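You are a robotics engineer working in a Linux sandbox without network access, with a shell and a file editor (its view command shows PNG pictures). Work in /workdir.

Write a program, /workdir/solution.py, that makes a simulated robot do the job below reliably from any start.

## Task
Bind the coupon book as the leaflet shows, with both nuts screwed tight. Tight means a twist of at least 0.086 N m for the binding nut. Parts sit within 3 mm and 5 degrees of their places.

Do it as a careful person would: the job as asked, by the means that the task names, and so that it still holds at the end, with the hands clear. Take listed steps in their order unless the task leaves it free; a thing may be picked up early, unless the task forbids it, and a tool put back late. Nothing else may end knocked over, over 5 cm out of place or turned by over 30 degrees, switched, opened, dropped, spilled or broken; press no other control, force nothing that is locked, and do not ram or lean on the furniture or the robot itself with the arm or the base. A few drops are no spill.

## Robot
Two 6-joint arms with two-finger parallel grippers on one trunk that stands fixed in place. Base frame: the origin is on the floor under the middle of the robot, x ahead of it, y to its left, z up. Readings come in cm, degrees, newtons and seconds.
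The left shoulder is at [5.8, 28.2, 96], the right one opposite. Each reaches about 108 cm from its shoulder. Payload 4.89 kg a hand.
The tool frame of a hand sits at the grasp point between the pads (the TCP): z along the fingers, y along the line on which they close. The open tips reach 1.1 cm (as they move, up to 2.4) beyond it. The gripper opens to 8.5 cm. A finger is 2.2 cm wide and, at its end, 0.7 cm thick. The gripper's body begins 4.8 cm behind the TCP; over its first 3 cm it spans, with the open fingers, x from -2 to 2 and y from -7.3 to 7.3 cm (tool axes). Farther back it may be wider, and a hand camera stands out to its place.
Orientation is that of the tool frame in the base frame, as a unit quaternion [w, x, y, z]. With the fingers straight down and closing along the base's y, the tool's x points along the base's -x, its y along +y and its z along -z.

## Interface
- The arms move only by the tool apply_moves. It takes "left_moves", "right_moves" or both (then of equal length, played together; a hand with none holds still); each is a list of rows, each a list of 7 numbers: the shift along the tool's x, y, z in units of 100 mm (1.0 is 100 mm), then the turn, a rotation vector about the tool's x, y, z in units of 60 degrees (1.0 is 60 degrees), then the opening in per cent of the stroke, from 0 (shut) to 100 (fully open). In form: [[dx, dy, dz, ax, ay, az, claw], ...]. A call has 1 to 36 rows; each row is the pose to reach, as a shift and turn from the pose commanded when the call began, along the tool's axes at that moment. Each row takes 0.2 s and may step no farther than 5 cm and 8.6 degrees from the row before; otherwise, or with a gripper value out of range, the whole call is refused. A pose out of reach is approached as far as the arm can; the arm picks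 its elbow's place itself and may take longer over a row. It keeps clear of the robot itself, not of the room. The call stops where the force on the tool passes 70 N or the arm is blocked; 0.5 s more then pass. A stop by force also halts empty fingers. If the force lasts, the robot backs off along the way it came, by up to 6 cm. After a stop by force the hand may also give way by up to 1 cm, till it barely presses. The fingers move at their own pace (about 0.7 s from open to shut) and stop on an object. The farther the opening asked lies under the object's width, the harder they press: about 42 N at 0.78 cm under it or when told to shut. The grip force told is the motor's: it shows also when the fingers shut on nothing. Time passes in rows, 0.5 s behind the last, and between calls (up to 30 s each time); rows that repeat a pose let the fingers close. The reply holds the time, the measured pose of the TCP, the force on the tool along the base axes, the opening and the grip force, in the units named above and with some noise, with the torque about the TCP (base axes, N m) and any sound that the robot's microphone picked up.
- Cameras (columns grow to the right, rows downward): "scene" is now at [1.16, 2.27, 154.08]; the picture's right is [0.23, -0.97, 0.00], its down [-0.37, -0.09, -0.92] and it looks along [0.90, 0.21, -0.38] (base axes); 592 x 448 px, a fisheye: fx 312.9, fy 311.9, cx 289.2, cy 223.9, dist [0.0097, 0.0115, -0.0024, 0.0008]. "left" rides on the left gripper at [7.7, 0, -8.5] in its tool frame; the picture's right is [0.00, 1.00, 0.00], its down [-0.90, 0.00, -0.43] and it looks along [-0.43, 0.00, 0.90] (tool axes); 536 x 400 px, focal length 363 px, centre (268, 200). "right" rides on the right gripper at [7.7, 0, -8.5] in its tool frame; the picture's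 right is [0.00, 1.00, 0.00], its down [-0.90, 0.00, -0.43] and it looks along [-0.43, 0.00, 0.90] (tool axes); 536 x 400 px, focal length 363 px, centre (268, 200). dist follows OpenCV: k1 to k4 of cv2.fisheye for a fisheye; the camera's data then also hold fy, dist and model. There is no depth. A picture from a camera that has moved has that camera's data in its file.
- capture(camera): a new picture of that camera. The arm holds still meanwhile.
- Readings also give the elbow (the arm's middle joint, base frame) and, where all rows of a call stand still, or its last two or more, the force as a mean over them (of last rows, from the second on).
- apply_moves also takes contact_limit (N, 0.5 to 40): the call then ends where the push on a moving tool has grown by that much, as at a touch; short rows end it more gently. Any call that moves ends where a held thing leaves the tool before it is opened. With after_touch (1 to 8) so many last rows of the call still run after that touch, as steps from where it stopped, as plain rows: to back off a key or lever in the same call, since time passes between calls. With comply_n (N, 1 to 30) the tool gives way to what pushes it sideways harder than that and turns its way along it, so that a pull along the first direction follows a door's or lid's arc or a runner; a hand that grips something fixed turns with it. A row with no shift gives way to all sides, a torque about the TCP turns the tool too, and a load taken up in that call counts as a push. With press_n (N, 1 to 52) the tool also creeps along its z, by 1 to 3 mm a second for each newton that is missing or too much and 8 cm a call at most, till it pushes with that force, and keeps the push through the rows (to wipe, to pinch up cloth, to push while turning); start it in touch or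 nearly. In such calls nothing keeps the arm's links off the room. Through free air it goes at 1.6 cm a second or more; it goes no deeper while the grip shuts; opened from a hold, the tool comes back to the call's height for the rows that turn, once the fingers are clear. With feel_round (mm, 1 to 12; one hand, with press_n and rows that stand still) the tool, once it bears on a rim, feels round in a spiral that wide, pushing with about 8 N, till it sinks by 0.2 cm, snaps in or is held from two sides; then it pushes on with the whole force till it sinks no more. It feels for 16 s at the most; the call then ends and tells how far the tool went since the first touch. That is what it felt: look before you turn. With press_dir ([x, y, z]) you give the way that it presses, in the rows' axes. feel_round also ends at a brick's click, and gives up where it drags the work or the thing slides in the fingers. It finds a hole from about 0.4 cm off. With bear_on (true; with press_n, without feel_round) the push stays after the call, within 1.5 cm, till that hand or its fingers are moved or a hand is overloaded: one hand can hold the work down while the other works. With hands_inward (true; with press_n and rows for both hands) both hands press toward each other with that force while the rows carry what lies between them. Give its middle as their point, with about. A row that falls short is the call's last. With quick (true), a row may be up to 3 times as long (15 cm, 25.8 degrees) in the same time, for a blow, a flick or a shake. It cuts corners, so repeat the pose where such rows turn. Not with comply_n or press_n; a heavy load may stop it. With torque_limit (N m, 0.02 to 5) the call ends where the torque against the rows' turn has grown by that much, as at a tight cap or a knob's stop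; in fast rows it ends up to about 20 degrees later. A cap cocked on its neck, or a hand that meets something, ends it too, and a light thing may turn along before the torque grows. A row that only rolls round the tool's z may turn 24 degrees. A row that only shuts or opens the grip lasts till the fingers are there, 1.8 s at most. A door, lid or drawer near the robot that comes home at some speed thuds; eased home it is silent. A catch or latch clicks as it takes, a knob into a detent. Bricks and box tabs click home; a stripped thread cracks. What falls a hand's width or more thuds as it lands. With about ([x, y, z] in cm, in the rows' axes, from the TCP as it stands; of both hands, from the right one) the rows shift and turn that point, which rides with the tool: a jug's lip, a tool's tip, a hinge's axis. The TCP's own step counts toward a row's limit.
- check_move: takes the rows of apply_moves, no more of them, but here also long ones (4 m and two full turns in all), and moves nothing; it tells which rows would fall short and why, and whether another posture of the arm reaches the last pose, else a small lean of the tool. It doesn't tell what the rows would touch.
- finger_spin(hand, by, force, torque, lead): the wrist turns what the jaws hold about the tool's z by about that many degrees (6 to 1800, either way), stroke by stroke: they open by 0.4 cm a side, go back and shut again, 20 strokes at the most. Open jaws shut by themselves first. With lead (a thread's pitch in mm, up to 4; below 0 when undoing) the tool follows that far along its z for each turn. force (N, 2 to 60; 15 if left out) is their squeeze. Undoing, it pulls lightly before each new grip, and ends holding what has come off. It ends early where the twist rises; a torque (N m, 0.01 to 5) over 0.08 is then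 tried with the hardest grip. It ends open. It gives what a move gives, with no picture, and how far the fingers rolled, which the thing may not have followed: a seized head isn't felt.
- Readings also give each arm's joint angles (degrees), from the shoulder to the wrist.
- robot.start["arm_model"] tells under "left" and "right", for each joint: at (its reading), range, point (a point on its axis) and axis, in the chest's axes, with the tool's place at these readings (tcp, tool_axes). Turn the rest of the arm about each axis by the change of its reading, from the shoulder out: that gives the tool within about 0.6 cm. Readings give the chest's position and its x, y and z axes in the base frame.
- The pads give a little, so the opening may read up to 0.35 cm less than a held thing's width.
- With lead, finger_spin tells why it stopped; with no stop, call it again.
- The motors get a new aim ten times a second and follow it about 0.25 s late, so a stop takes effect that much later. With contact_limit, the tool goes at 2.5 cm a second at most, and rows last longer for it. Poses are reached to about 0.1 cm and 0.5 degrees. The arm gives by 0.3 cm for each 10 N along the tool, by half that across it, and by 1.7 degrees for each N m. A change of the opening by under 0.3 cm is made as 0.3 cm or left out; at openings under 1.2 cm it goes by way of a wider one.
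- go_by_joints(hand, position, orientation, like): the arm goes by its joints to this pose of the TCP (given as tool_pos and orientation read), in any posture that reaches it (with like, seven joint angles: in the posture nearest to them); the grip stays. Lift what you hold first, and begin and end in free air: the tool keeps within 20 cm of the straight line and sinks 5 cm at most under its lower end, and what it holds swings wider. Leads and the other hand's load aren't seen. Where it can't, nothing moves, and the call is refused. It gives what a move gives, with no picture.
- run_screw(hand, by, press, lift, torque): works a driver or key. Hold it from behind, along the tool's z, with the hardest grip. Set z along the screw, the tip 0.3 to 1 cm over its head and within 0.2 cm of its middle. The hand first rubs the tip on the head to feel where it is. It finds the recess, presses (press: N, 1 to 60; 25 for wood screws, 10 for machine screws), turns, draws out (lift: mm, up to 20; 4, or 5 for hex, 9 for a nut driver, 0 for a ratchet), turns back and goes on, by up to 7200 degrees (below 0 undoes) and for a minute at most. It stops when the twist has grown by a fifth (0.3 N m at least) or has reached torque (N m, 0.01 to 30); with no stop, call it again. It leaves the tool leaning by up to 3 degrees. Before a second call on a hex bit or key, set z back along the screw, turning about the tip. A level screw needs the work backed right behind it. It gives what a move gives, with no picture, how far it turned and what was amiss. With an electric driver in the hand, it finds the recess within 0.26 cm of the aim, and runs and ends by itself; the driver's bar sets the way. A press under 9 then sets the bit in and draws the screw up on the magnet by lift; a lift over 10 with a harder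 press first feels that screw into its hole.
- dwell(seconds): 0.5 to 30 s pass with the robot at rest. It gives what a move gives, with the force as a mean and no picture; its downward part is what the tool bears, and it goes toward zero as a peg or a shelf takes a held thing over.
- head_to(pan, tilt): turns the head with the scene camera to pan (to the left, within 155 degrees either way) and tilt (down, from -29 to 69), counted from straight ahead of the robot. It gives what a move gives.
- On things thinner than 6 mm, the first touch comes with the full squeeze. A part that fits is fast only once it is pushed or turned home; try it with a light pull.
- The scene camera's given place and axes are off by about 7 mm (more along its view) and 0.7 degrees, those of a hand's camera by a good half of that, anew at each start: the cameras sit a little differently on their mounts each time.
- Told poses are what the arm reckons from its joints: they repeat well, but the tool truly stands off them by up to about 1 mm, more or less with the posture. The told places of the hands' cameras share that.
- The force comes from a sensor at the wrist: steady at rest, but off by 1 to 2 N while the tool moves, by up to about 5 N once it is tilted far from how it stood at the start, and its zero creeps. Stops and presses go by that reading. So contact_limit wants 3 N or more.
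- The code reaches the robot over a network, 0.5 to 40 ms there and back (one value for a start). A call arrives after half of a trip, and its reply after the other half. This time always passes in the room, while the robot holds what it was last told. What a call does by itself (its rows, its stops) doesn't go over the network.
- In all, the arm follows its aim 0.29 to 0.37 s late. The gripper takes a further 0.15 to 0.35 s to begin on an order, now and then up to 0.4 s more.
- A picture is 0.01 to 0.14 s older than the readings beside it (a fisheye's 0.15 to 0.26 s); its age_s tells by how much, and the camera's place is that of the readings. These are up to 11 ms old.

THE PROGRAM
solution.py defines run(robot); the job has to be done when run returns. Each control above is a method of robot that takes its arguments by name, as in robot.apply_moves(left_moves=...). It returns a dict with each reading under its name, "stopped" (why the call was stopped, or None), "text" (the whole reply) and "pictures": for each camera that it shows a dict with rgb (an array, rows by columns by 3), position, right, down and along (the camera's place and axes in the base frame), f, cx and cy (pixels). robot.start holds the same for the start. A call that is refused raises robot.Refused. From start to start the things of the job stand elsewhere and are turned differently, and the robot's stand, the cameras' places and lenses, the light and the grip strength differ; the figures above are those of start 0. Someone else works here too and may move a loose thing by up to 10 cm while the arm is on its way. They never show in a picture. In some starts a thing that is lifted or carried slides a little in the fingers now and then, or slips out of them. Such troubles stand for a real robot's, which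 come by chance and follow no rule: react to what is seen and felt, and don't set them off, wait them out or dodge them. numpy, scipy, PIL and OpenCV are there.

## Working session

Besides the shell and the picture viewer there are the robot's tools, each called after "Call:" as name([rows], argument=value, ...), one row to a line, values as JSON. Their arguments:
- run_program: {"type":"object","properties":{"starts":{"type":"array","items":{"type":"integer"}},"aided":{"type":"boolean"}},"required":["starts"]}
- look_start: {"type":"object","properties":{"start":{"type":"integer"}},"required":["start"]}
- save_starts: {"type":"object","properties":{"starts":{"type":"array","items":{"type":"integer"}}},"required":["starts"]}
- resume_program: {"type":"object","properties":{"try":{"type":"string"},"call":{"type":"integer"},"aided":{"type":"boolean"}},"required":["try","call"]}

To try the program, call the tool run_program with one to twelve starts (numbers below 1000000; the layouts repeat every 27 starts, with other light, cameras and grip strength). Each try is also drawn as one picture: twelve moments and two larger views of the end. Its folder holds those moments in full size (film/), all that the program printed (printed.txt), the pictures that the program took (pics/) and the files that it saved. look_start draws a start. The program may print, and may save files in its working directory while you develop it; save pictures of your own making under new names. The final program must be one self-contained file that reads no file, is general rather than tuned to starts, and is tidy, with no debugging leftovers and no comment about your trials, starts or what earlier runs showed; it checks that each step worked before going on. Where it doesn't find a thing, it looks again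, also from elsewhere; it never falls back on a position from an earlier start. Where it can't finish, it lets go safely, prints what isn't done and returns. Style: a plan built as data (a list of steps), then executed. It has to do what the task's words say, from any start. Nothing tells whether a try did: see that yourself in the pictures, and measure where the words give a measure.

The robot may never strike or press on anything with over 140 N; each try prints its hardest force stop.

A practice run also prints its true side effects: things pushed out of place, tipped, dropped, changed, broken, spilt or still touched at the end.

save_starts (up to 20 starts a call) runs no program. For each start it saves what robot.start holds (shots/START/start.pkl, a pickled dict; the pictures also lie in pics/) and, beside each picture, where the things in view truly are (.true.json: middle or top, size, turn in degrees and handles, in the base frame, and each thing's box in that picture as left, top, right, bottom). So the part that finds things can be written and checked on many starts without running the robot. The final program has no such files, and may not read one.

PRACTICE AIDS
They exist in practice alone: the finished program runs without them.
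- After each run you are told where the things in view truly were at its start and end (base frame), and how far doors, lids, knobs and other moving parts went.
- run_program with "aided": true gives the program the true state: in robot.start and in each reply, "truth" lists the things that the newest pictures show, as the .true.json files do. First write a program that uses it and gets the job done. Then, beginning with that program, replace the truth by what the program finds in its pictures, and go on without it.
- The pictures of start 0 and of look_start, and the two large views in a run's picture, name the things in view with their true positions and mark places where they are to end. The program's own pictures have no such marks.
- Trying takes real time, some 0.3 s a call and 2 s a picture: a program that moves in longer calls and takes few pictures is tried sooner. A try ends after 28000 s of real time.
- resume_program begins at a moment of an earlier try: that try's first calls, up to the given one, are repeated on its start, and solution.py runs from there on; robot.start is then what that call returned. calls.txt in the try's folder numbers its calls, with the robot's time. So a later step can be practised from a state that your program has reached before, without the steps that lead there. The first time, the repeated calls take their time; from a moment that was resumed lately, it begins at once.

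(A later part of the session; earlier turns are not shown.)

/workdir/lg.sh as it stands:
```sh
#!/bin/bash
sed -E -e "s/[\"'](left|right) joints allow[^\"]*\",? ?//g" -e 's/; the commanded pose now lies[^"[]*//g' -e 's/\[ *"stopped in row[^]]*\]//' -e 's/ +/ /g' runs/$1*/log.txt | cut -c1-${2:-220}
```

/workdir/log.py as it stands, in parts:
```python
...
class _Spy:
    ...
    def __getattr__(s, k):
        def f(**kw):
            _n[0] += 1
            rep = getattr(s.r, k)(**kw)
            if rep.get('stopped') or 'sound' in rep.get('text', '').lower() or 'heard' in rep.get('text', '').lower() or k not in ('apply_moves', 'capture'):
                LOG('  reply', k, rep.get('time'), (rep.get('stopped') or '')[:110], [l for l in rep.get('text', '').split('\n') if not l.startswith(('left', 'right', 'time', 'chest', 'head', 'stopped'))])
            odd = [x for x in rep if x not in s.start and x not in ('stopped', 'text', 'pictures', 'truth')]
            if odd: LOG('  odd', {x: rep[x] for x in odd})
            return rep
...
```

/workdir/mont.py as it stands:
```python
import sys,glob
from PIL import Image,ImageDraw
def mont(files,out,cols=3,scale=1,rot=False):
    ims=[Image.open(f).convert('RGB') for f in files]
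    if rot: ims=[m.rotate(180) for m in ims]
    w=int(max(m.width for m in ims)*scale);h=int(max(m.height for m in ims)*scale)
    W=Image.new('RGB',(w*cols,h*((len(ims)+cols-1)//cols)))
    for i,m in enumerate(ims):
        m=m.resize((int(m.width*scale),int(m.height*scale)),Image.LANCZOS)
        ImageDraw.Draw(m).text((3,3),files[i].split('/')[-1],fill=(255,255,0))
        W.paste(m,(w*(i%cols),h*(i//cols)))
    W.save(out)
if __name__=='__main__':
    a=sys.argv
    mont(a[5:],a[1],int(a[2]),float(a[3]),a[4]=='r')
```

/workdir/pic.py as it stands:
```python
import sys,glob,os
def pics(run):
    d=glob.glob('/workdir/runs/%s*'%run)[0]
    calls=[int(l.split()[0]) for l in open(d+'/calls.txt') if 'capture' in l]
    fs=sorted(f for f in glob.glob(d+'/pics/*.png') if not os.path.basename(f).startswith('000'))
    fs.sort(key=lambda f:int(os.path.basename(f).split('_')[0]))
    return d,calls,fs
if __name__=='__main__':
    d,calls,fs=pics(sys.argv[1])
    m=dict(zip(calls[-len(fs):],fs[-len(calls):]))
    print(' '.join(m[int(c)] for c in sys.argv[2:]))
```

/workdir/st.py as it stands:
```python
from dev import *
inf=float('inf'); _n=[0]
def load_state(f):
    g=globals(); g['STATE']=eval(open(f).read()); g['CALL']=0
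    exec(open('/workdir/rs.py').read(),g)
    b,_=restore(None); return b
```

```bash
cd /workdir; for s in 0 3 4; do echo "== $s"; ./lg.sh 030_start$s 170 | grep -E "DROP|PRINT|choose_grip|close_on|odd|see_plate" | uniq -f1 | head -64; done
```

```text
== 0
1 odd {'left_mean force': [0.14, 0.02, -0.75], 'right_mean force': [0.27, -0.27, 0.08], : [250.0, -100.0]}
2 odd {'left_mean force': [0.06, -0.08, -1.03], 'right_mean force': [0.18, 0.04, -0.23], : [100.0, -250.0]}
3 odd {'left_mean force': [0.87, -0.7, -0.51], 'right_mean force': [0.53, 0.17, 0.21], : [250.0, -90.0]}
4 odd {'taken': ''}
5 odd {'left_mean force': [0.81, -0.52, -0.5], 'right_mean force': [0.5, 0.63, -0.19], : [260.0, -80.0]}
6 odd {'taken': ''}
7 odd {'left_mean force': [1.09, -0.83, 0.12], 'right_mean force': [0.28, 0.59, 0.55], : [270.0, -70.0]}
8 odd {'taken': ''}
9 odd {'left_mean force': [0.49, 0.78, -0.7], 'right_mean force': [0.33, -0.02, 0.77], : [250.0, -100.0]}
10 odd {'left_mean force': [0.84, 0.23, -0.36], 'right_mean force': [-0.45, 0.8, 1.95], : [110.0, -240.0]}
11 odd {'taken': ''}
12 odd {'left_mean force': [0.48, 0.1, -0.23], 'right_mean force': [-0.37, 0.58, 1.22], : [90.0, -250.0]}
13 odd {'taken': ''}
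14 odd {'left_mean force': [-0.03, 0.09, -0.35], 'right_mean force': [-0.07, 0.21, 0.69], : [80.0, -260.0]}
15 odd {'taken': ''}
16 odd {'left_mean force': [0.1, 0.52, -0.21], 'right_mean force': [-0.51, -0.14, 0.78], : [100.0, -240.0]}
17 odd {'taken': ''}
18 odd {: [230.0, -110.0]}
19 odd {'left_mean force': [0.08, 0.62, -0.1], 'right_mean force': [0.53, 0.46, -0.48], : [270.0, -80.0]}
20 odd {'taken': ''}
21 odd {'left_mean force': [-0.01, 0.62, -0.06], 'right_mean force': [0.58, 0.49, 0.16], : [180.0, -160.0]}
22 odd {'taken': ''}
23 odd {'left_mean force': [0.16, 0.38, -0.14], 'right_mean force': [-0.66, 0.46, 1.4], : [100.0, -240.0]}
24 odd {'taken': ''}
25 odd {'left_mean force': [0.51, -0.06, -0.33], 'right_mean force': [0.26, -0.04, -0.26], : [90.0, -250.0]}
26 odd {: [90.0, -250.0], 'stopped in row 11 (right hand)': "the force on the tool changed by as much as was asked"}
27 odd {'left_mean force': [0.26, -0.3, -0.22], 'right_mean force': [-0.35, 0.39, 0.11], : [100.0, -250.0]}
28 odd {'left_mean force': [0.78, -0.45, -1.18], 'right_mean force': [0.57, 0.6, -0.18], : [270.0, -70.0]}
29 odd {'taken': ''}
30 odd {: [130.0, -210.0]}
31 odd {'left_mean force': [-0.12, 0.78, -0.75], 'right_mean force': [0.55, 0.54, -0.63], : [100.0, -240.0]}
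32 odd {'taken': ''}
33 odd {'left_mean force': [0.27, 0.01, -0.57], 'right_mean force': [0.52, 0.53, -0.6], : [190.0, -150.0]}
34 odd {'taken': ''}
35 odd {'left_mean force': [0.5, -1.69, -0.6], 'right_mean force': [0.53, 0.58, -0.66], : [270.0, -70.0]}
36 odd {'taken': ''}
37 odd {'left_mean force': [-0.26, -0.25, -0.3], 'right_mean force': [0.54, 0.59, -0.55], : [280.0, -60.0]}
38 odd {: [280.0, -60.0], 'stopped in row 14 (left hand)': "the force on the tool changed by as much as was asked"}
39 odd {'left_mean force': [-0.27, -0.2, -0.27], 'right_mean force': [0.42, 0.32, 0.29], : [250.0, -100.0]}
40 odd {'left_mean force': [-0.31, -0.09, -0.22], 'right_mean force': [-0.01, 0.72, 1.35], : [80.0, -260.0]}
41 odd {'taken': ''}
41 choose_grip blue coupon ('left', (-1, 15, 1.8, 0), False)
42 odd {'left_mean force': [-0.33, 0.43, -0.31], 'right_mean force': [-0.42, 0.32, 0.2], : [100.0, -240.0]}
43 odd {'left_mean force': [0.29, -1.17, -0.26], 'right_mean force': [0.84, 0.28, 0.15], : [270.0, -70.0]}
44 odd {'taken': ''}
44 see_plate blue coupon True [78.17 6.62 75.71 -0.33 -0.18 0.38]
45 odd {'left_mean force': [-0.01, -0.44, -0.46], 'right_mean force': [0.97, 0.14, 0.31], : [270.0, -70.0]}
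46 odd {'left_mean force': [0.84, 0.18, -0.2], 'right_mean force': [1.01, 0.16, 0.31], : [270.0, -70.0]}
47 odd {'left_mean force': [0.98, 0.05, -0.17], 'right_mean force': [1.0, 0.19, 0.3], : [270.0, -70.0]}
47 close_on [ 0.07 -0.04 -0.02] 4.89 21.3 [ 0.8 0. -0.4]
48 odd {'left_mean force': [-0.13, -0.66, -1.43], 'right_mean force': [1.06, 0.2, 0.35], : [270.0, -70.0]}
49 odd {'taken': ''}
50 odd {: [290.0, -60.0]}
51 odd {'left_mean force': [0.39, 0.28, -0.63], 'right_mean force': [1.2, 0.27, 0.09], : [290.0, -60.0], 'heard': 'thud'}
52 odd {'left_mean force': [0.37, 0.22, -0.59], 'right_mean force': [1.18, 0.23, 0.13], : [290.0, -60.0]}
52 DROP blue coupon 1 7 11 [74.69 -9.63 84.27 0.16 0.45 0.4 ]
52 PRINT Trying to put the blue coupon on the posts: the blue coupon slipped out of the fingers.
53 odd {'left_mean force': [0.37, 0.23, -0.58], 'right_mean force': [1.18, 0.23, 0.14], : [290.0, -60.0]}
54 odd {: [290.0, -60.0]}
55 odd {'left_mean force': [0.45, -1.11, -1.04], 'right_mean force': [1.15, 0.2, 0.11], : [290.0, -60.0]}
56 odd {'left_mean force': [-0.51, 0.29, -0.2], 'right_mean force': [0.33, -0.14, 0.02], : [250.0, -100.0]}
57 odd {'left_mean force': [-0.06, 0.01, -0.5], 'right_mean force': [-0.18, 0.89, 1.23], : [80.0, -260.0]}
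58 odd {'taken': ''}
59 odd {'left_mean force': [0.03, 0.02, -0.49], 'right_mean force': [-0.78, 0.38, 1.42], : [80.0, -260.0]}
== 3
1 odd {'left_mean force': [-1.08, -0.11, 0.32], 'right_mean force': [-0.21, 0.03, 0.14], : [250.0, -100.0]}
2 odd {'left_mean force': [-1.11, -0.83, 0.54], 'right_mean force': [-0.53, -0.45, -0.26], : [100.0, -250.0]}
3 odd {'left_mean force': [0.26, -1.11, 0.81], 'right_mean force': [-0.42, 0.13, -0.08], : [250.0, -90.0]}
4 odd {'taken': ''}
5 odd {'left_mean force': [-0.09, -0.92, 0.48], 'right_mean force': [-0.24, -0.33, -0.49], : [260.0, -80.0]}
6 odd {'taken': ''}
7 odd {'left_mean force': [0.26, -0.99, 0.57], 'right_mean force': [-0.4, -0.11, -0.46], : [270.0, -70.0]}
8 odd {'taken': ''}
9 odd {'left_mean force': [-1.21, 0.44, -0.11], 'right_mean force': [0.03, -0.55, -1.59], : [250.0, -100.0]}
10 odd {'left_mean force': [-0.78, -0.44, 0.69], 'right_mean force': [-0.62, -0.15, -0.72], : [110.0, -240.0]}
11 odd {'taken': ''}
12 odd {'left_mean force': [-0.97, -0.47, 0.98], 'right_mean force': [-1.03, 0.16, -1.27], : [90.0, -250.0]}
13 odd {'taken': ''}
14 odd {'left_mean force': [-1.03, -0.28, 1.1], 'right_mean force': [-0.71, -0.18, -1.03], : [80.0, -260.0]}
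15 odd {'taken': ''}
16 odd {'left_mean force': [-0.52, 0.81, 0.4], 'right_mean force': [-0.78, -0.23, -0.82], : [90.0, -250.0]}
17 odd {'taken': ''}
18 odd {: [220.0, -120.0]}
19 odd {'left_mean force': [-0.91, -0.18, 0.51], 'right_mean force': [-0.59, -0.11, -0.24], : [260.0, -80.0]}
20 odd {'taken': ''}
21 odd {'left_mean force': [-1.07, -0.17, 0.47], 'right_mean force': [-0.4, -0.76, -0.15], : [170.0, -170.0]}
22 odd {'taken': ''}
23 odd {'left_mean force': [-1.08, -0.2, 0.45], 'right_mean force': [-0.41, 0.01, -0.87], : [90.0, -250.0]}
24 odd {'taken': ''}
25 odd {'left_mean force': [-1.17, 0.1, 0.34], 'right_mean force': [-0.21, -0.26, -0.49], : [80.0, -260.0]}
26 odd {: [80.0, -260.0], 'stopped in row 11 (right hand)': "the force on the tool changed by as much as was asked"}
27 odd {'left_mean force': [-1.49, 0.13, -0.13], 'right_mean force': [-0.73, -0.35, -0.13], : [100.0, -250.0]}
28 odd {'left_mean force': [0.07, -0.9, 0.7], 'right_mean force': [-0.28, -0.47, 0.03], : [260.0, -80.0]}
29 odd {'taken': ''}
30 odd {: [130.0, -220.0]}
31 odd {'left_mean force': [-1.29, -0.05, 0.84], 'right_mean force': [-0.05, -0.89, -0.1], : [90.0, -250.0]}
32 odd {'taken': ''}
33 odd {'left_mean force': [-1.31, -0.1, 0.6], 'right_mean force': [-0.08, -0.98, -0.11], : [180.0, -160.0]}
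34 odd {'taken': ''}
35 odd {'left_mean force': [-0.22, -1.39, 0.14], 'right_mean force': [-0.1, -0.85, -0.19], : [260.0, -80.0]}
36 odd {'taken': ''}
37 odd {'left_mean force': [-0.66, 0.13, 1.35], 'right_mean force': [-0.14, 0.03, -0.2], : [270.0, -70.0]}
38 odd {: [270.0, -70.0], 'stopped in row 13 (left hand)': "the force on the tool changed by as much as was asked"}
39 odd {'left_mean force': [-0.02, -1.24, 1.04], 'right_mean force': [-0.01, -0.26, -0.98], : [280.0, -60.0]}
40 odd {'taken': ''}
40 choose_grip blue coupon ('left', (-1, 15, 1.8, 0), False)
41 odd {'left_mean force': [-0.88, -0.36, 1.0], 'right_mean force': [-0.31, -0.17, -1.28], : [260.0, -80.0]}
42 odd {'taken': ''}
42 see_plate blue coupon True [78.45 16.66 75.69 0.03 0.02 -0.08]
43 odd {'left_mean force': [0.04, -0.76, 0.55], 'right_mean force': [-0.43, -0.04, -1.2], : [260.0, -80.0]}
44 odd {'left_mean force': [-0.12, -1.15, 1.0], 'right_mean force': [-0.48, -0.07, -1.25], : [260.0, -80.0]}
45 odd {'left_mean force': [-0.17, -1.1, 1.13], 'right_mean force': [-0.43, -0.03, -1.22], : [260.0, -80.0]}
45 close_on [-0.02 0. 0.03] 4.88 18.0 [-0.1 -1.1 1.2]
46 odd {'left_mean force': [-0.76, -0.51, 0.56], 'right_mean force': [-0.43, -0.1, -1.23], : [260.0, -80.0]}
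47 odd {'taken': ''}
48 odd {: [280.0, -70.0]}
49 odd {'left_mean force': [-1.15, -0.87, 0.78], 'right_mean force': [-0.49, -0.24, -0.66], : [280.0, -70.0], 'heard': 'thud'}
50 odd {'left_mean force': [-1.12, -0.89, 0.76], 'right_mean force': [-0.54, -0.24, -0.67], : [280.0, -70.0]}
50 DROP blue coupon 1 7 11 [76.16 0.28 84.79 -0.26 -0.04 -0.21]
50 PRINT Trying to put the blue coupon on the posts: the blue coupon slipped out of the fingers.
51 odd {'left_mean force': [-1.12, -0.92, 0.76], 'right_mean force': [-0.53, -0.21, -0.69], : [280.0, -70.0]}
52 odd {: [280.0, -70.0]}
53 odd {'left_mean force': [0.09, -0.91, 0.42], 'right_mean force': [-0.53, -0.15, -0.67], : [280.0, -70.0]}
54 odd {'left_mean force': [0.43, -1.48, 0.49], 'right_mean force': [-0.02, -0.62, -0.76], : [280.0, -60.0]}
55 odd {'taken': ''}
56 odd {'left_mean force': [0.01, -1.07, 0.51], 'right_mean force': [0.03, -0.68, -0.81], : [280.0, -60.0]}
57 odd {'taken': ''}
57 choose_grip blue coupon ('left', (-1, 0, 4.5, 0), True)
58 odd {'left_mean force': [-1.07, 0.1, 0.65], 'right_mean force': [0.11, -0.69, -0.9], : [280.0, -60.0]}
== 4
1 odd {'left_mean force': [0.37, 0.04, 0.24], 'right_mean force': [0.07, 0.0, -0.04], : [250.0, -100.0]}
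2 odd {'left_mean force': [0.45, -0.19, 0.2], 'right_mean force': [-0.13, -0.04, -0.34], : [100.0, -250.0]}
3 odd {'left_mean force': [0.69, -1.0, 1.22], 'right_mean force': [-0.03, 0.16, -0.25], : [250.0, -90.0]}
4 odd {'taken': ''}
5 odd {'left_mean force': [0.32, -0.78, 0.52], 'right_mean force': [-0.06, 0.29, -0.17], : [260.0, -80.0]}
6 odd {'taken': ''}
7 odd {'left_mean force': [0.69, -0.64, 0.65], 'right_mean force': [-0.04, 0.29, -0.04], : [270.0, -70.0]}
8 odd {'taken': ''}
9 odd {'left_mean force': [-0.27, 0.1, 0.33], 'right_mean force': [0.1, 0.39, -0.2], : [250.0, -100.0]}
10 odd {'left_mean force': [0.17, -0.35, 0.11], 'right_mean force': [-0.2, 0.64, 0.38], : [110.0, -240.0]}
11 odd {'taken': ''}
12 odd {'left_mean force': [-0.14, 0.02, 0.13], 'right_mean force': [-0.15, 0.68, -0.19], : [90.0, -250.0]}
13 odd {'taken': ''}
14 odd {'left_mean force': [-0.06, -0.01, 0.1], 'right_mean force': [-0.19, 0.66, -0.09], : [80.0, -260.0]}
15 odd {'taken': ''}
16 odd {'left_mean force': [-0.02, 0.07, 0.27], 'right_mean force': [-0.23, 0.33, -0.14], : [100.0, -250.0]}
17 odd {'taken': ''}
18 odd {: [230.0, -110.0]}
19 odd {'left_mean force': [0.08, -0.2, 0.53], 'right_mean force': [-0.17, 0.0, 0.04], : [260.0, -80.0]}
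20 odd {'taken': ''}
21 odd {'left_mean force': [0.08, -0.16, 0.55], 'right_mean force': [-0.37, 0.4, -0.1], : [170.0, -170.0]}
22 odd {'taken': ''}
23 odd {'left_mean force': [0.06, -0.01, 0.54], 'right_mean force': [-0.22, 1.08, 0.02], : [100.0, -240.0]}
24 odd {'taken': ''}
25 odd {'left_mean force': [0.19, -0.12, 0.63], 'right_mean force': [-0.08, -0.08, 0.18], : [80.0, -260.0]}
26 odd {: [80.0, -260.0], 'stopped in row 12 (right hand)': "the force on the tool changed by as much as was asked"}
27 odd {'left_mean force': [0.06, 0.09, 0.61], 'right_mean force': [-0.52, 0.11, -0.38], : [100.0, -250.0]}
28 odd {'left_mean force': [0.81, -0.57, 0.36], 'right_mean force': [0.17, 0.46, -0.64], : [270.0, -70.0]}
29 odd {'taken': ''}
30 odd {: [130.0, -210.0]}
31 odd {'left_mean force': [-0.39, -0.11, 0.37], 'right_mean force': [-0.01, 0.29, -0.62], : [100.0, -240.0]}
32 odd {'taken': ''}
33 odd {'left_mean force': [-0.34, 0.15, 0.42], 'right_mean force': [-0.05, 0.26, -0.59], : [190.0, -160.0]}
34 odd {'taken': ''}
35 odd {'left_mean force': [0.38, -0.63, 0.98], 'right_mean force': [-0.01, 0.18, -0.6], : [260.0, -80.0]}
36 odd {'taken': ''}
37 odd {'left_mean force': [0.02, 0.11, 0.31], 'right_mean force': [-0.25, -0.08, -0.26], : [280.0, -70.0]}
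38 odd {: [280.0, -70.0], 'stopped in row 13 (left hand)': "the force on the tool changed by as much as was asked"}
39 odd {'left_mean force': [-0.25, 0.14, 0.12], 'right_mean force': [-0.15, -0.17, -0.06], : [250.0, -100.0]}
40 odd {'left_mean force': [-0.08, -0.25, 0.41], 'right_mean force': [-0.08, 0.54, 0.09], : [80.0, -270.0]}
41 odd {'taken': ''}
41 choose_grip blue coupon ('left', (-1, 15, 1.8, 0), False)
42 odd {'left_mean force': [0.27, 0.07, 0.27], 'right_mean force': [-0.51, -0.33, -0.19], : [100.0, -250.0]}
43 odd {'left_mean force': [0.72, -0.27, 0.57], 'right_mean force': [-0.01, 0.11, -0.36], : [270.0, -70.0]}
44 odd {'taken': ''}
44 see_plate blue coupon True [78.29 11.71 75.64 0.05 -0.01 -0.21]
45 odd {'left_mean force': [0.62, 0.08, 0.6], 'right_mean force': [-0.01, 0.03, -0.35], : [270.0, -70.0]}
46 odd {'left_mean force': [0.32, -0.16, 0.93], 'right_mean force': [-0.02, 0.05, -0.37], : [270.0, -70.0]}
47 odd {'left_mean force': [0.34, -0.21, 0.95], 'right_mean force': [0.0, 0.06, -0.38], : [270.0, -70.0]}
47 close_on [0.01 0.04 0.01] 4.87 20.3 [ 0.7 -0.3 0.8]
48 odd {'left_mean force': [0.21, -0.07, -0.03], 'right_mean force': [-0.02, 0.08, -0.42], : [270.0, -70.0]}
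49 odd {'taken': ''}
50 odd {: [270.0, -70.0]}
51 odd {'left_mean force': [0.72, -0.03, 0.46], 'right_mean force': [-0.02, -0.01, -0.35], : [270.0, -70.0]}
52 odd {'left_mean force': [0.74, -0.05, 0.48], 'right_mean force': [-0.06, -0.04, -0.35], : [270.0, -70.0]}
52 DROP blue coupon 1 3 11 [77.11 4.68 82.03 -0.2 0.37 -0.3 ]
52 PRINT Trying to put the blue coupon on the posts: the blue coupon slipped out of the fingers.
53 odd {'left_mean force': [0.73, -0.01, 0.44], 'right_mean force': [-0.08, -0.05, -0.33], : [270.0, -70.0]}
54 odd {: [270.0, -70.0]}
55 odd {'left_mean force': [0.17, -0.02, 0.24], 'right_mean force': [-0.14, -0.03, -0.33], : [270.0, -70.0]}
56 odd {'left_mean force': [-0.38, 0.39, 0.3], 'right_mean force': [-0.3, -0.18, -0.31], : [250.0, -100.0]}
57 odd {'left_mean force': [0.11, 0.04, 0.41], 'right_mean force': [0.08, 0.75, 0.36], : [80.0, -270.0]}
58 odd {'taken': ''}
59 odd {'left_mean force': [0.24, 0.09, 0.33], 'right_mean force': [-0.66, 0.14, 0.6], : [80.0, -270.0]}
```

```bash
cd /workdir; sed -i "/odd = /d; /if odd: /d" log.py; grep -l heard runs/029*/log.txt; for s in 0 3 4; do echo "== $s"; ./lg.sh 030_start$s 150 | grep -v " odd " | grep -E "DROP|PRINT|choose_grip|close_on|see_plate|reply" | sed -e 's/Trying to put.*posts://' -e 's/coupon //' -e 's/apply_moves//' -e 's/(right hand): the force on.*/R touch/' -e 's/(left hand): the force on.*/L touch/' | awk '/DROP/{p=1} /close_on/{if(p)print; p=0} p' | uniq -f1 | head -48; done
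```

```text
== 0
52 DROP blue 1 7 11 [74.69 -9.63 84.27 0.16 0.45 0.4 ]
52 PRINT  the blue slipped out of the fingers.
60 choose_grip blue ('right', (-1, 0, 4.5, 0), True)
63 see_plate blue True [74.86 -9.4 74.77 -0.24 -0.09 0.3 ]
65 reply  142.9 stopped in row 13 R touch
66 PRINT  the fingers missed the blue coupon.
74 choose_grip blue ('right', (-1, 15, 3.0, 0), True)
77 see_plate blue True [74.74 -9.37 74.74 -0.12 0.54 0.94]
79 reply  171.1 stopped in row 11 R touch
80 close_on [0.12 0.02 0.15] 4.89 19.6 [3. 0.3 3.2]
108 DROP green 1 4 11 [ 72.06 -27.16 82.52 0.08 1.53 -0.01]
108 PRINT  the green slipped out of the fingers.
115 choose_grip green ('right', (-1, 0, 1.8, 0), True)
118 see_plate green True [ 72.11 -27.25 75.33 -4.52 0.18 0.61]
118 choose_grip green ('right', (1, 15, -1.2, 0), False)
121 see_plate green True [ 72.08 -27.23 75.35 -4.19 -0.38 0.6 ]
124 close_on [ 0.03 -0.04 0.07] 4.89 20.2 [ 0.2 -1.7 3.2]
194 DROP front cover 1 9 13 [ 75.64 -10.09 84.53 -0.34 0.32 -0.13]
194 PRINT  the front cover slipped out of the fingers.
202 choose_grip front cover ('right', (-1, 0, 4.5, 0), True)
205 see_plate front cover True [ 75.7 -9.95 75.98 -0.5 -15.19 -0.95]
205 choose_grip front cover ('right', (1, 0, 1.8, 0), True)
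208 see_plate front cover True [ 75.65 -9.95 75.96 -0.21 -15.62 -1. ]
210 reply  382.5 stopped in row 11 R touch
211 PRINT  the fingers missed the front cover.
218 choose_grip front cover ('right', (1, 0, 3.0, 0), True)
220 see_plate front cover True [ 75.72 -9.91 75.96 0. -15.45 -0.81]
222 reply  401.2 stopped in row 12 R touch
223 PRINT  the fingers missed the front cover.
230 choose_grip front cover ('right', (1, -10, 1.8, 0), True)
232 see_plate front cover True [ 75.85 -9.88 75.96 -0.06 -15.8 -0.72]
234 reply  420.0 stopped in row 10 R touch
235 reply  421.8 stopped in row 1 (right hand): the held thing left the tool; the commanded pose is now the measured one []
235 PRINT  the fingers missed the front cover.
242 choose_grip front cover ('right', (-1, 0, 1.8, 0), True)
245 see_plate front cover True [ 76.19 -9.88 75.9 -0.16 -14.92 -0.17]
245 choose_grip front cover ('right', (-1, 0, 1.8, 0), True)
247 see_plate front cover True [ 76.2 -9.88 75.9 -0.07 -14.62 -0.17]
249 reply  445.9 stopped in row 12 R touch
250 PRINT  the fingers missed the front cover.
258 choose_grip front cover ('right', (1, 15, 1.8, 0), True)
260 see_plate front cover True [ 76.24 -9.91 75.94 0.06 -15.34 -0.01]
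262 reply  470.5 stopped in row 11 R touch
263 reply  472.0 stopped in row 3 (right hand): the held thing left the tool; the commanded pose is now the measured one []
263 PRINT  the fingers missed the front cover.
270 choose_grip front cover ('right', (1, 0, 0.0, 0), True)
272 see_plate front cover True [ 76.58 -9.8 75.94 0.28 -15.33 1.4 ]
272 choose_grip front cover ('right', (1, 0, 0.0, 0), True)
== 3
50 DROP blue 1 7 11 [76.16 0.28 84.79 -0.26 -0.04 -0.21]
50 PRINT  the blue slipped out of the fingers.
57 choose_grip blue ('left', (-1, 0, 4.5, 0), True)
59 see_plate blue True [76.17 0.42 75.12 -0.08 -3.7 -0.21]
59 choose_grip blue ('left', (-1, 0, 1.8, 0), True)
61 see_plate blue True [76.16 0.41 75.13 -0.03 -3.72 -0.22]
63 reply  122.8 stopped in row 13 L touch
64 reply  125.1 stopped in row 4 (left hand): the held thing left the tool; the commanded pose is now the measured one []
64 PRINT  the fingers missed the blue coupon.
71 choose_grip blue ('right', (1, 0, 1.8, 0), True)
74 see_plate blue True [75.95 0.33 75.07 0.05 -3.55 0.11]
76 reply  145.4 stopped in row 12 R touch
77 reply  147.2 stopped in row 1 (right hand): the held thing left the tool; the commanded pose is now the measured one []
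77 PRINT  the fingers missed the blue coupon.
84 choose_grip blue ('left', (-1, 15, 1.8, 0), True)
87 see_plate blue True [76.58 0.4 75.14 0.14 -3.87 -0.63]
87 choose_grip blue ('left', (-1, 0, 3.0, 0), True)
89 see_plate blue True [76.57 0.42 75.14 -0.06 -3.76 -0.63]
91 reply  168.9 stopped in row 11 L touch
92 reply  170.8 stopped in row 2 (left hand): the held thing left the tool; the commanded pose is now the measured one []
92 PRINT  the fingers missed the blue coupon.
99 choose_grip blue ('left', (-1, 15, 1.8, 0), True)
101 see_plate blue True [76.84 0.3 75.13 -0.04 -3.58 -4.7 ]
101 choose_grip blue ('left', (-1, 15, 1.8, 0), True)
103 see_plate blue True [76.87 0.31 75.12 -0.13 -3.74 -4.71]
105 reply  187.6 stopped in row 12 L touch
106 close_on [-0. -0. 0.07] 4.88 17.4 [-3.9 0. 5.1]
132 DROP green 1 5 12 [ 73.43 -16.08 83.74 0.33 -1.17 -0.59]
132 PRINT  the green slipped out of the fingers.
139 choose_grip green ('right', (-1, 0, 1.8, 0), True)
142 see_plate green True [ 73.18 -16.07 75.6 -4.01 -4.99 -0.24]
142 choose_grip green ('right', (1, 25, 1.8, 0), False)
145 see_plate green True [ 73.19 -16.1 75.62 -4.17 -5.15 -0.3 ]
148 close_on [-0. -0.01 0.04] 5.67 17.0 [-1. -0.2 1.2]
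245 DROP binding bar 1 3 14 [ 86.58 -23.32 81.2 0.33 0.63 0.26]
245 PRINT  the binding bar slipped out of the fingers.
252 choose_grip binding bar ('right', (1, 15, 1.8, 0), False)
254 see_plate binding bar True [ 86.58 -23.34 75.45 0.08 0.45 -0.08]
257 close_on [ 0.04 -0. 0.03] 1.6 16.3 [-0.6 0.2 -1.7]
== 4
52 DROP blue 1 3 11 [77.11 4.68 82.03 -0.2 0.37 -0.3 ]
52 PRINT  the blue slipped out of the fingers.
60 choose_grip blue ('right', (1, 0, 1.8, 0), True)
62 see_plate blue True [77.12 4.81 75.62 3.92 -0.12 -0.1 ]
62 choose_grip blue ('right', (1, 15, 1.8, 0), False)
64 see_plate blue True [77.11 4.83 75.63 3.84 -0.21 -0.11]
67 close_on [ 0.07 -0.02 0.03] 4.87 20.0 [-0.4 0.9 2.6]
92 DROP green 1 10 12 [ 75.92 -13.03 85.6 0.02 -0.21 0.09]
92 PRINT  the green slipped out of the fingers.
99 choose_grip green None
101 see_plate green True [ 75.8 -13.1 75.32 -0.67 -5.9 1.12]
101 choose_grip green ('right', (1, 0, 1.8, 0), True)
103 see_plate green True [ 75.76 -13.12 75.33 -0.45 -6.01 1.1 ]
105 reply  193.0 stopped in row 12 R touch
106 PRINT  the fingers missed the green coupon.
113 choose_grip green ('right', (1, -10, 1.8, 0), True)
115 see_plate green True [ 75.68 -13.12 75.37 -0.14 -6.1 0.76]
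117 reply  211.3 stopped in row 12 R touch
118 close_on [0.03 0.06 0.08] 5.65 16.8 [-1.5 0.2 3.1]
191 DROP yellow 1 6 12 [73.77 -0.52 83.59 0.1 0.79 -1.13]
191 PRINT  the yellow slipped out of the fingers.
199 choose_grip yellow ('left', (-1, 0, 1.8, 0), True)
202 see_plate yellow True [73.81 -0.42 74.95 -0.02 15.33 -0.58]
204 reply  350.4 stopped in row 11 L touch
205 PRINT  the fingers missed the yellow coupon.
213 choose_grip yellow ('right', (1, 0, 1.8, 0), True)
215 see_plate yellow True [73.76 -0.38 75.08 0.36 15.78 -0.05]
217 reply  372.8 stopped in row 12 R touch
218 PRINT  the fingers missed the yellow coupon.
225 choose_grip yellow ('right', (1, -10, 1.8, 0), True)
227 see_plate yellow True [73.54 -0.31 75.09 0.11 15.82 0.69]
229 reply  391.3 stopped in row 12 R touch
230 close_on [0.05 0.01 0.12] 4.81 19.6 [ 0.4 -0.6 3.5]
332 DROP binding bar 1 4 12 [ 82.94 -22.26 81.8 0.09 0.48 -16.76]
332 PRINT  the binding bar slipped out of the fingers.
339 choose_grip binding bar ('right', (1, 15, 1.8, 0), False)
341 see_plate binding bar True [ 82.97 -22.29 75.55 0.45 0.05 -16.6 ]
344 close_on [0.04 0. 0.01] 1.6 22.1 [-0.2 0.4 0.1]
```

```bash
cd /workdir; cat > lg2.sh <<'EOF'
#!/bin/bash
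# lg2.sh RUN from to [width]
./lg.sh $1 ${4:-150} | grep -v " odd " | awk -v a=$2 -v b=$3 '$1>=a && $1<=b' | sed -e 's/Trying to put.*posts://' -e 's/coupon //' -e 's/apply_moves//' -e 's/stopped in row \([0-9]*\) (\(.\)[a-z]* hand): the force on.*/\2 touch row \1/' -e 's/; the commanded.*//' | uniq -f1
EOF
chmod +x lg2.sh; echo 26; ./lg2.sh 030_start26 145 200; echo 1; ./lg2.sh 030_start1/ 65 215 2>/dev/null | head -0; ls -d runs/030_start1*; sed -i 's#runs/$1\*/log.txt#$(ls -d runs/$1* | head -1)/log.txt#' lg.sh; ./lg2.sh 030_start1 65 215; echo 9; ./lg2.sh 030_start9 180 245
```

```text
26
145 see_plate binding bar True [74.89 -4.7 75.57 0.45 -0.79 29.2 ]
148 close_on [ 0.05 0.02 -0.01] 1.6 16.3 [0.7 0.4 0.8]
150 see_load [1.38 0. 2.33] [74.9 -4.7 79.95 1. -0.62 29.19] 1.6 16.2 [ 0.4 0.1 -0.1]
153 DROP binding bar 1 5 9 [84.09 -7.17 83.65 -0.1 -0.1 5.66]
153 PRINT  the binding bar slipped out of the fingers.
158 is_seated binding bar False [90.68 -4.81 74.84 -0. -0. -0.31]
160 measure_book True [90.69 -4.77 74.92 0. -0. -0.21] set()
160 is_seated binding bar False [90.69 -4.77 74.92 0. -0. -0.21]
160 choose_grip binding bar None
162 see_plate binding bar True [ 84.26 -8.18 75.11 8.76 -89.22 -3. ]
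162 choose_grip binding bar None
164 see_plate binding bar True [ 84.89 -7.14 75.78 1.17 -35.67 3.5 ]
164 choose_grip binding bar ('right', (-1, 15, 4.5, 6), True)
167 see_plate binding bar False [ 84.89 -7.14 75.78 1.17 -35.67 3.5 ]
170 see_plate binding bar True [ 84.89 -7.18 75.78 1.23 -35.88 3.48]
170 choose_grip binding bar None
172 see_plate binding bar True [ 84.89 -7.17 75.8 1.16 -36.47 3.47]
172 PRINT  no hand can get at the binding bar.
177 is_seated binding bar False [90.69 -4.77 74.92 0. -0. -0.21]
179 measure_book True [90.72 -4.77 74.92 0. -0. -0.11] set()
179 is_seated binding bar False [90.72 -4.77 74.92 0. -0. -0.11]
179 choose_grip binding bar ('right', (-1, 15, 4.5, 6), True)
182 see_plate binding bar False [ 84.89 -7.17 75.8 1.16 -36.47 3.47]
185 see_plate binding bar True [ 84.87 -7.18 75.8 1.59 -36.25 3.37]
185 choose_grip binding bar ('right', (-1, 15, 4.5, 6), True)
188 see_plate binding bar False [ 84.87 -7.18 75.8 1.59 -36.25 3.37]
191 see_plate binding bar True [ 84.87 -7.16 75.78 1.29 -35.76 3.45]
191 choose_grip binding bar ('right', (-1, 15, 4.5, 6), True)
194 see_plate binding bar False [ 84.87 -7.16 75.78 1.29 -35.76 3.45]
197 see_plate binding bar True [ 84.86 -7.16 75.79 1.15 -36. 3.5 ]
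197 choose_grip binding bar None
199 see_plate binding bar True [ 84.86 -7.16 75.79 1.11 -35.69 3.5 ]
199 PRINT  no hand can get at the binding bar.
1
runs/030_start1
runs/030_start10
runs/030_start12
runs/030_start15
66 close_on [ 0.04 -0.01 -0.01] 5.68 25.4 [ 0.1 -0.9 -0.7]
68 see_load [1.84 2.08 1.78] [ 69.46 -41.25 80.08 -0.29 -2.53 0.9 ] 5.68 25.1 [-0.1 0.4 -1.6]
71 DROP green 1 9 11 [ 75.87 -23.19 85.23 0.27 0.02 0.74]
71 PRINT  the green slipped out of the fingers.
76 is_seated green False [ 80.62 -19.89 74.9 0. 0. 0.52]
78 measure_book True [ 80.61 -19.89 74.89 -0. 0. 0.53] set()
78 is_seated green False [ 80.61 -19.89 74.89 -0. 0. 0.53]
78 choose_grip green None
80 see_plate green True [ 75.7 -23.26 75.25 -0.97 -5.97 2.68]
80 choose_grip green ('right', (-1, 0, 1.8, 0), True)
83 see_plate green True [ 75.72 -23.34 75.28 -0.5 -5.97 2.68]
85 reply  164.7 r touch row 13
86 PRINT  the fingers missed the green coupon.
92 is_seated green False [ 80.61 -19.89 74.89 -0. 0. 0.53]
94 measure_book True [ 80.65 -19.87 74.85 0. -0. 0.44] set()
94 is_seated green False [ 80.65 -19.87 74.85 0. -0. 0.44]
94 choose_grip green ('right', (-1, -10, 1.8, 0), True)
97 see_plate green True [ 76.02 -23.29 75.25 -0.47 -6.13 2.83]
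97 choose_grip green ('right', (-1, -10, 1.8, 0), True)
99 see_plate green True [ 76.02 -23.3 75.25 -0.43 -6.38 2.8 ]
101 reply  195.9 r touch row 12
102 close_on [-0.04 0. 0.02] 4.88 24.1 [-1.6 0.5 4.5]
104 see_load [ 2.64 -1.66 1.75] [ 76.06 -23.27 79.84 -0.31 -5.88 3.17] 4.88 24.3 [-0.3 0.3 -1.5]
106 see_load [ 2.61 -1.66 1.73] [ 74.95 -21.36 85.31 -0.17 -0.07 0.47] 4.88 24.1 [ 0.6 0. -1.6]
106 measure_book False [ 80.65 -19.87 74.85 0. -0. 0.44] set()
106 PRINT  the posts are not where they were.
108 reply  204.6 stopped in row 5 (right hand): the held thing left the tool
114 is_seated green False [ 80.65 -19.87 74.85 0. -0. 0.44]
116 measure_book True [ 80.63 -19.86 74.88 0. -0. 0.44] set()
116 is_seated green False [ 80.63 -19.86 74.88 0. -0. 0.44]
116 choose_grip green None
118 see_plate green True [ 75.23 -23.26 75.23 -0.64 -5.28 9.76]
118 choose_grip green None
120 see_plate green True [ 75.25 -23.27 75.21 -0.66 -5.29 9.77]
120 choose_grip green None
122 see_plate green True [ 75.25 -23.27 75.21 -0.62 -5.33 9.77]
122 choose_grip green None
124 see_plate green True [ 75.25 -23.27 75.21 -0.62 -5.32 9.76]
124 PRINT  no hand can get at the green coupon.
129 is_seated green False [ 80.63 -19.86 74.88 0. -0. 0.44]
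131 measure_book True [ 80.62 -19.87 74.9 -0. -0. 0.48] set()
131 is_seated green False [ 80.62 -19.87 74.9 -0. -0. 0.48]
131 choose_grip green None
133 see_plate green True [ 75.21 -23.25 75.24 -0.57 -5.45 9.75]
133 choose_grip green None
135 see_plate green True [ 75.21 -23.25 75.24 -0.61 -5.48 9.76]
135 choose_grip green None
137 see_plate green True [ 75.21 -23.25 75.24 -0.6 -5.51 9.76]
137 choose_grip green None
139 see_plate green True [ 75.21 -23.25 75.24 -0.63 -5.47 9.77]
139 PRINT  no hand can get at the green coupon.
144 is_seated green False [ 80.62 -19.87 74.9 -0. -0. 0.48]
146 measure_book True [ 80.64 -19.87 74.91 0. -0. 0.47] set()
146 is_seated green False [ 80.64 -19.87 74.91 0. -0. 0.47]
146 choose_grip green None
148 see_plate green True [ 75.22 -23.26 75.23 -0.62 -5.27 9.76]
148 choose_grip green ('right', (1, 45, -3.0, 0), True)
150 see_plate green True [ 75.31 -23.27 75.35 -0.71 -5.85 9.6 ]
152 reply  258.6 r touch row 13
153 close_on [ 0.05 -0.04 -0.08] 4.88 24.6 [-0.4 -1.2 0.6]
155 see_load [-2.99 1.69 -0.04] [ 75.32 -23.17 79.8 -0.62 -5.53 9.63] 4.88 24.6 [ 1.7 -0.2 -3.4]
157 see_load [-2.99 1.7 -0.01] [ 75.28 -31.47 80.06 0.14 0.07 0.5 ] 4.88 24.6 [ 1.3 0.6 -2.6]
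157 measure_book False [ 80.64 -19.87 74.91 0. -0. 0.47] set()
157 PRINT  the posts are not where they were.
160 reply  270.7 r touch row 10
168 is_seated green False [ 80.64 -19.87 74.91 0. -0. 0.47]
170 measure_book True [ 80.62 -19.88 74.91 -0. -0. 0.42] set()
170 is_seated green False [ 80.62 -19.88 74.91 -0. -0. 0.42]
170 choose_grip green ('right', (1, 45, -3.0, 0), True)
172 see_plate green True [ 75.35 -23.32 75.37 -0.67 -6.11 9.53]
174 reply  291.7 r touch row 13
175 close_on [ 0.03 -0.01 -0.07] 4.88 24.1 [-0.2 -0.8 -0.1]
177 see_load [-3.04 1.66 -0.01] [ 75.35 -23.23 79.8 -0.32 -5.89 9.38] 4.88 23.4 [ 1.3 -0.1 -2.3]
179 see_load [-3.06 1.67 0. ] [ 75.29 -31.53 80.21 -0.04 0.25 0.33] 4.88 23.7 [ 1. 0.6 -3.1]
179 measure_book False [ 80.62 -19.88 74.91 -0. -0. 0.42] set()
179 PRINT  the posts are not where they were.
182 reply  303.8 r touch row 10
190 is_seated green False [ 80.62 -19.88 74.91 -0. -0. 0.42]
192 measure_book True [ 80.63 -19.86 74.89 0. -0. 0.41] set()
192 is_seated green False [ 80.63 -19.86 74.89 0. -0. 0.41]
192 choose_grip green ('right', (-1, 35, 3.0, 0), True)
195 see_plate green True [ 75.28 -23.48 75.28 0.19 -5.12 9.46]
198 close_on [-0.05 0.1 -0.12] 4.88 25.7 [-4.5 2.8 9.4]
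200 see_load [ 1.64 -1.69 3.78] [ 75.34 -23.63 79.73 0.04 -4.61 10.7 ] 4.88 25.5 [-2.6 0.2 2.5]
202 see_load [ 1.64 -1.7 3.77] [ 75.06 -15.21 81.6 0.1 -0.17 0.53] 4.88 25.2 [-2.6 0.5 1.8]
202 measure_book True [ 80.67 -19.9 74.85 -0. -0. 0.27] set()
205 see_load [ 1.6 -1.68 3.74] [ 80.67 -19.85 77.8 0.25 -0.21 0.47] 4.88 25.2 [-3. 0.3 1.7]
206 stir_down True [ 0.01 0.01 -0.01]
207 see_load [ 1.58 -1.67 3.79] [ 80.67 -19.85 77. 0.19 0.2 0.49] 4.88 25.4 [-2.6 -0.2 2.2]
214 is_seated green True [ 80.64 -19.85 74.87 0. -0. 0.45]
214 STEP put the yellow on the posts 356.9
214 choose_grip yellow ('right', (1, 15, 1.8, 0), False)
9
183 is_seated pink True [ 90.6 -14.8 74.86 -0. -0. 0.1 ]
183 STEP put the front cover on the posts 300.2
183 choose_grip front cover ('left', (-1, 45, 1.8, 0), False)
186 see_plate front cover True [97.06 6.55 75.88 0.89 -1.09 -0.27]
186 choose_grip front cover ('left', (-1, 45, 1.8, 0), False)
188 see_plate front cover True [97.06 6.56 75.86 0.76 -0.65 -0.27]
191 close_on [-0.04 0.04 0.03] 5.08 18.3 [ 1.1 -0.5 3. ]
193 see_load [ 0.78 -1.6 2.88] [96.98 6.49 79.89 0.28 2.48 -0.13] 5.08 18.8 [ 1.2 -0.5 1.7]
195 see_load [ 0.82 -1.63 2.92] [84.46 -7.85 80.77 0.38 0.17 0.32] 5.08 18.6 [ 1.4 -0.3 2.8]
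195 measure_book False [ 90.6 -14.8 74.86 -0. -0. 0.1 ] set()
195 PRINT  the posts are not where they were.
198 reply  327.5 l touch row 10
207 is_seated front cover False [ 90.6 -14.8 74.86 -0. -0. 0.1 ]
209 measure_book True [ 90.61 -14.79 74.84 -0. -0. 0.08] set()
209 is_seated front cover False [ 90.61 -14.79 74.84 -0. -0. 0.08]
209 choose_grip front cover ('left', (-1, 45, 1.8, 0), False)
212 see_plate front cover True [97.07 6.65 75.86 0.7 -0.93 -0.23]
215 close_on [-0.04 0.03 0. ] 5.08 18.5 [ 1.2 -0.4 2.9]
217 see_load [ 0.82 -1.61 2.86] [97. 6.59 79.99 0.32 2.35 -0.11] 5.08 18.4 [ 0.6 -0.3 2.1]
219 see_load [ 0.83 -1.6 2.85] [84.39 -7.79 80.83 0.23 -0. 0.18] 5.08 18.2 [ 0.8 -0.1 2.4]
219 measure_book False [ 90.61 -14.79 74.84 -0. -0. 0.08] set()
219 PRINT  the posts are not where they were.
222 reply  371.9 l touch row 10
231 is_seated front cover False [ 90.61 -14.79 74.84 -0. -0. 0.08]
233 measure_book True [ 90.61 -14.81 74.85 -0. -0. 0.18] set()
233 is_seated front cover False [ 90.61 -14.81 74.85 -0. -0. 0.18]
233 choose_grip front cover ('left', (-1, 45, 1.8, 0), False)
236 see_plate front cover True [97.14 6.66 75.86 0.76 -0.51 0.03]
239 close_on [ 0.03 0.06 -0.04] 5.08 18.0 [ 1.1 -0.5 3.1]
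241 see_load [ 0.86 -1.62 2.84] [97.12 6.64 79.94 0.42 -0.15 0.07] 5.08 18.2 [ 1.2 -0.5 2.2]
243 see_load [ 0.87 -1.58 2.84] [84.64 -7.81 81.19 -0.01 0.17 0.09] 5.08 17.7 [ 0.9 -0.4 2.7]
243 measure_book True [ 90.56 -14.98 74.85 -0. 0. -0.21] set()
```

```bash
cd /workdir; sed -i "s#d=glob.glob('/workdir/runs/%s\*'%run)\[0\]#d=sorted(glob.glob('/workdir/runs/%s*'%run))[0]#" pic.py; python3 mont.py v/a.png 3 0.9 n $(python3 pic.py 030_start9 195 219 243) $(python3 pic.py 030_start1 106 157 80) $(python3 pic.py 030_start26 164 167) $(python3 pic.py 030_start0 208); cat t7.py; cat t10.py
```

```text
from st import *
import re, pic
def runinfo(run):
    d,calls,fs=pic.pics(run); m=dict(zip(calls[-len(fs):],fs[-len(calls):]))
    states=sorted(int(f.split('_')[-1][:-4]) for f in glob.glob(d+'/state_*.txt'))
    return d,m,states,open(d+'/log.txt').read().split('\n')
def vec(s): return np.array([float(x) for x in s.split()])
def view_at(b,m,call,opening=8.5,load=None):
    arm=[a for a in b.arms if a.name in m[call].split('/')[-1]][0]
    return loadview(m[call],opening,arm.mount,load,arm.eye),arm
if __name__=='__main__':
  for run in sys.argv[1:]:
    d,m,states,log=runinfo(run)
    b=load_state(d+'/state_%d.txt'%states[1])
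    for l in log:
        r=re.match(r'(\d+) is_seated (binding bar) (\w+) \[(.*)\]',l)
        if not r: continue
        call=int(r[1]); v,arm=view_at(b,m,call); book=from_six(vec(r[4]))
        seat=book@seat_of(BAR)
        f=best_fit(BAR,[v],[seat],(5,5,1,3,3,30),least=0.5)
        g=best_fit(BOUND,[v],[seat],(5,5,.2,.3,.3,30),least=0.3)
        h=best_fit(FRONT,[v],[book@seat_of(FRONT)],(5,5,.2,.3,.3,30),least=0.3)
        print(run,call,r[3],*( (round(f.quality,2),(carry(inverse(seat)@f.pose,HOLES)-HOLES).ravel()) if f else ('none',)),'bound',*((round(g.quality,2),to_six(inverse(seat)@g.pose)[[0,1,2,5]]) if g else ()))
from t7 import *
for run in sys.argv[1:]:
    d,m,states,log=runinfo(run); out=[]
    for l in log:
        r=re.match(r'(\d+) is_seated (.*) (True|False) \[(.*)\]',l)
        if not r: continue
        call=int(r[1]); b=load_state(d+'/state_%d.txt'%max(states[1],max(s for s in states if s<call)))
        v,arm=view_at(b,m,call); plate=[p for p in PL if p.name==r[2]][0]; b.book=from_six(vec(r[4]))
        got=bool(is_seated(b,plate,v))
        if str(got)!=r[3]: out.append((call,r[2],got))
    b=load_state(d+'/state_%d.txt'%states[-1]); prev=None
    for l in log:
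        r=re.match(r'(\d+) measure_book (True|False) \[(.*)\] (.*)',l)
        if r and int(r[1])>states[7 if len(states)>7 else -1]:
            call=int(r[1]); b.book=from_six(vec(r[3])); b.tight=set(); b.capped=set()
            held=any(x.startswith('%d nut_slide'%call) for x in log)
            v,arm=view_at(b,m,call,1.8 if held else 8.5)
            if v.pose[2,3]>103: continue
            posts=(0,1)
            if held: posts=(int(np.argmin(np.linalg.norm(carry(b.book,TIPS)-v.pose[:3,3],axis=1))),)
            was=b.book; ok=measure_book(b,v,posts,BAR,not held)
            out.append((call,ok,r[2][0],b.capped,np.round((carry(b.book,TIPS)-carry(was,TIPS))[posts[0]],2).tolist()))
    print(run,out)
```

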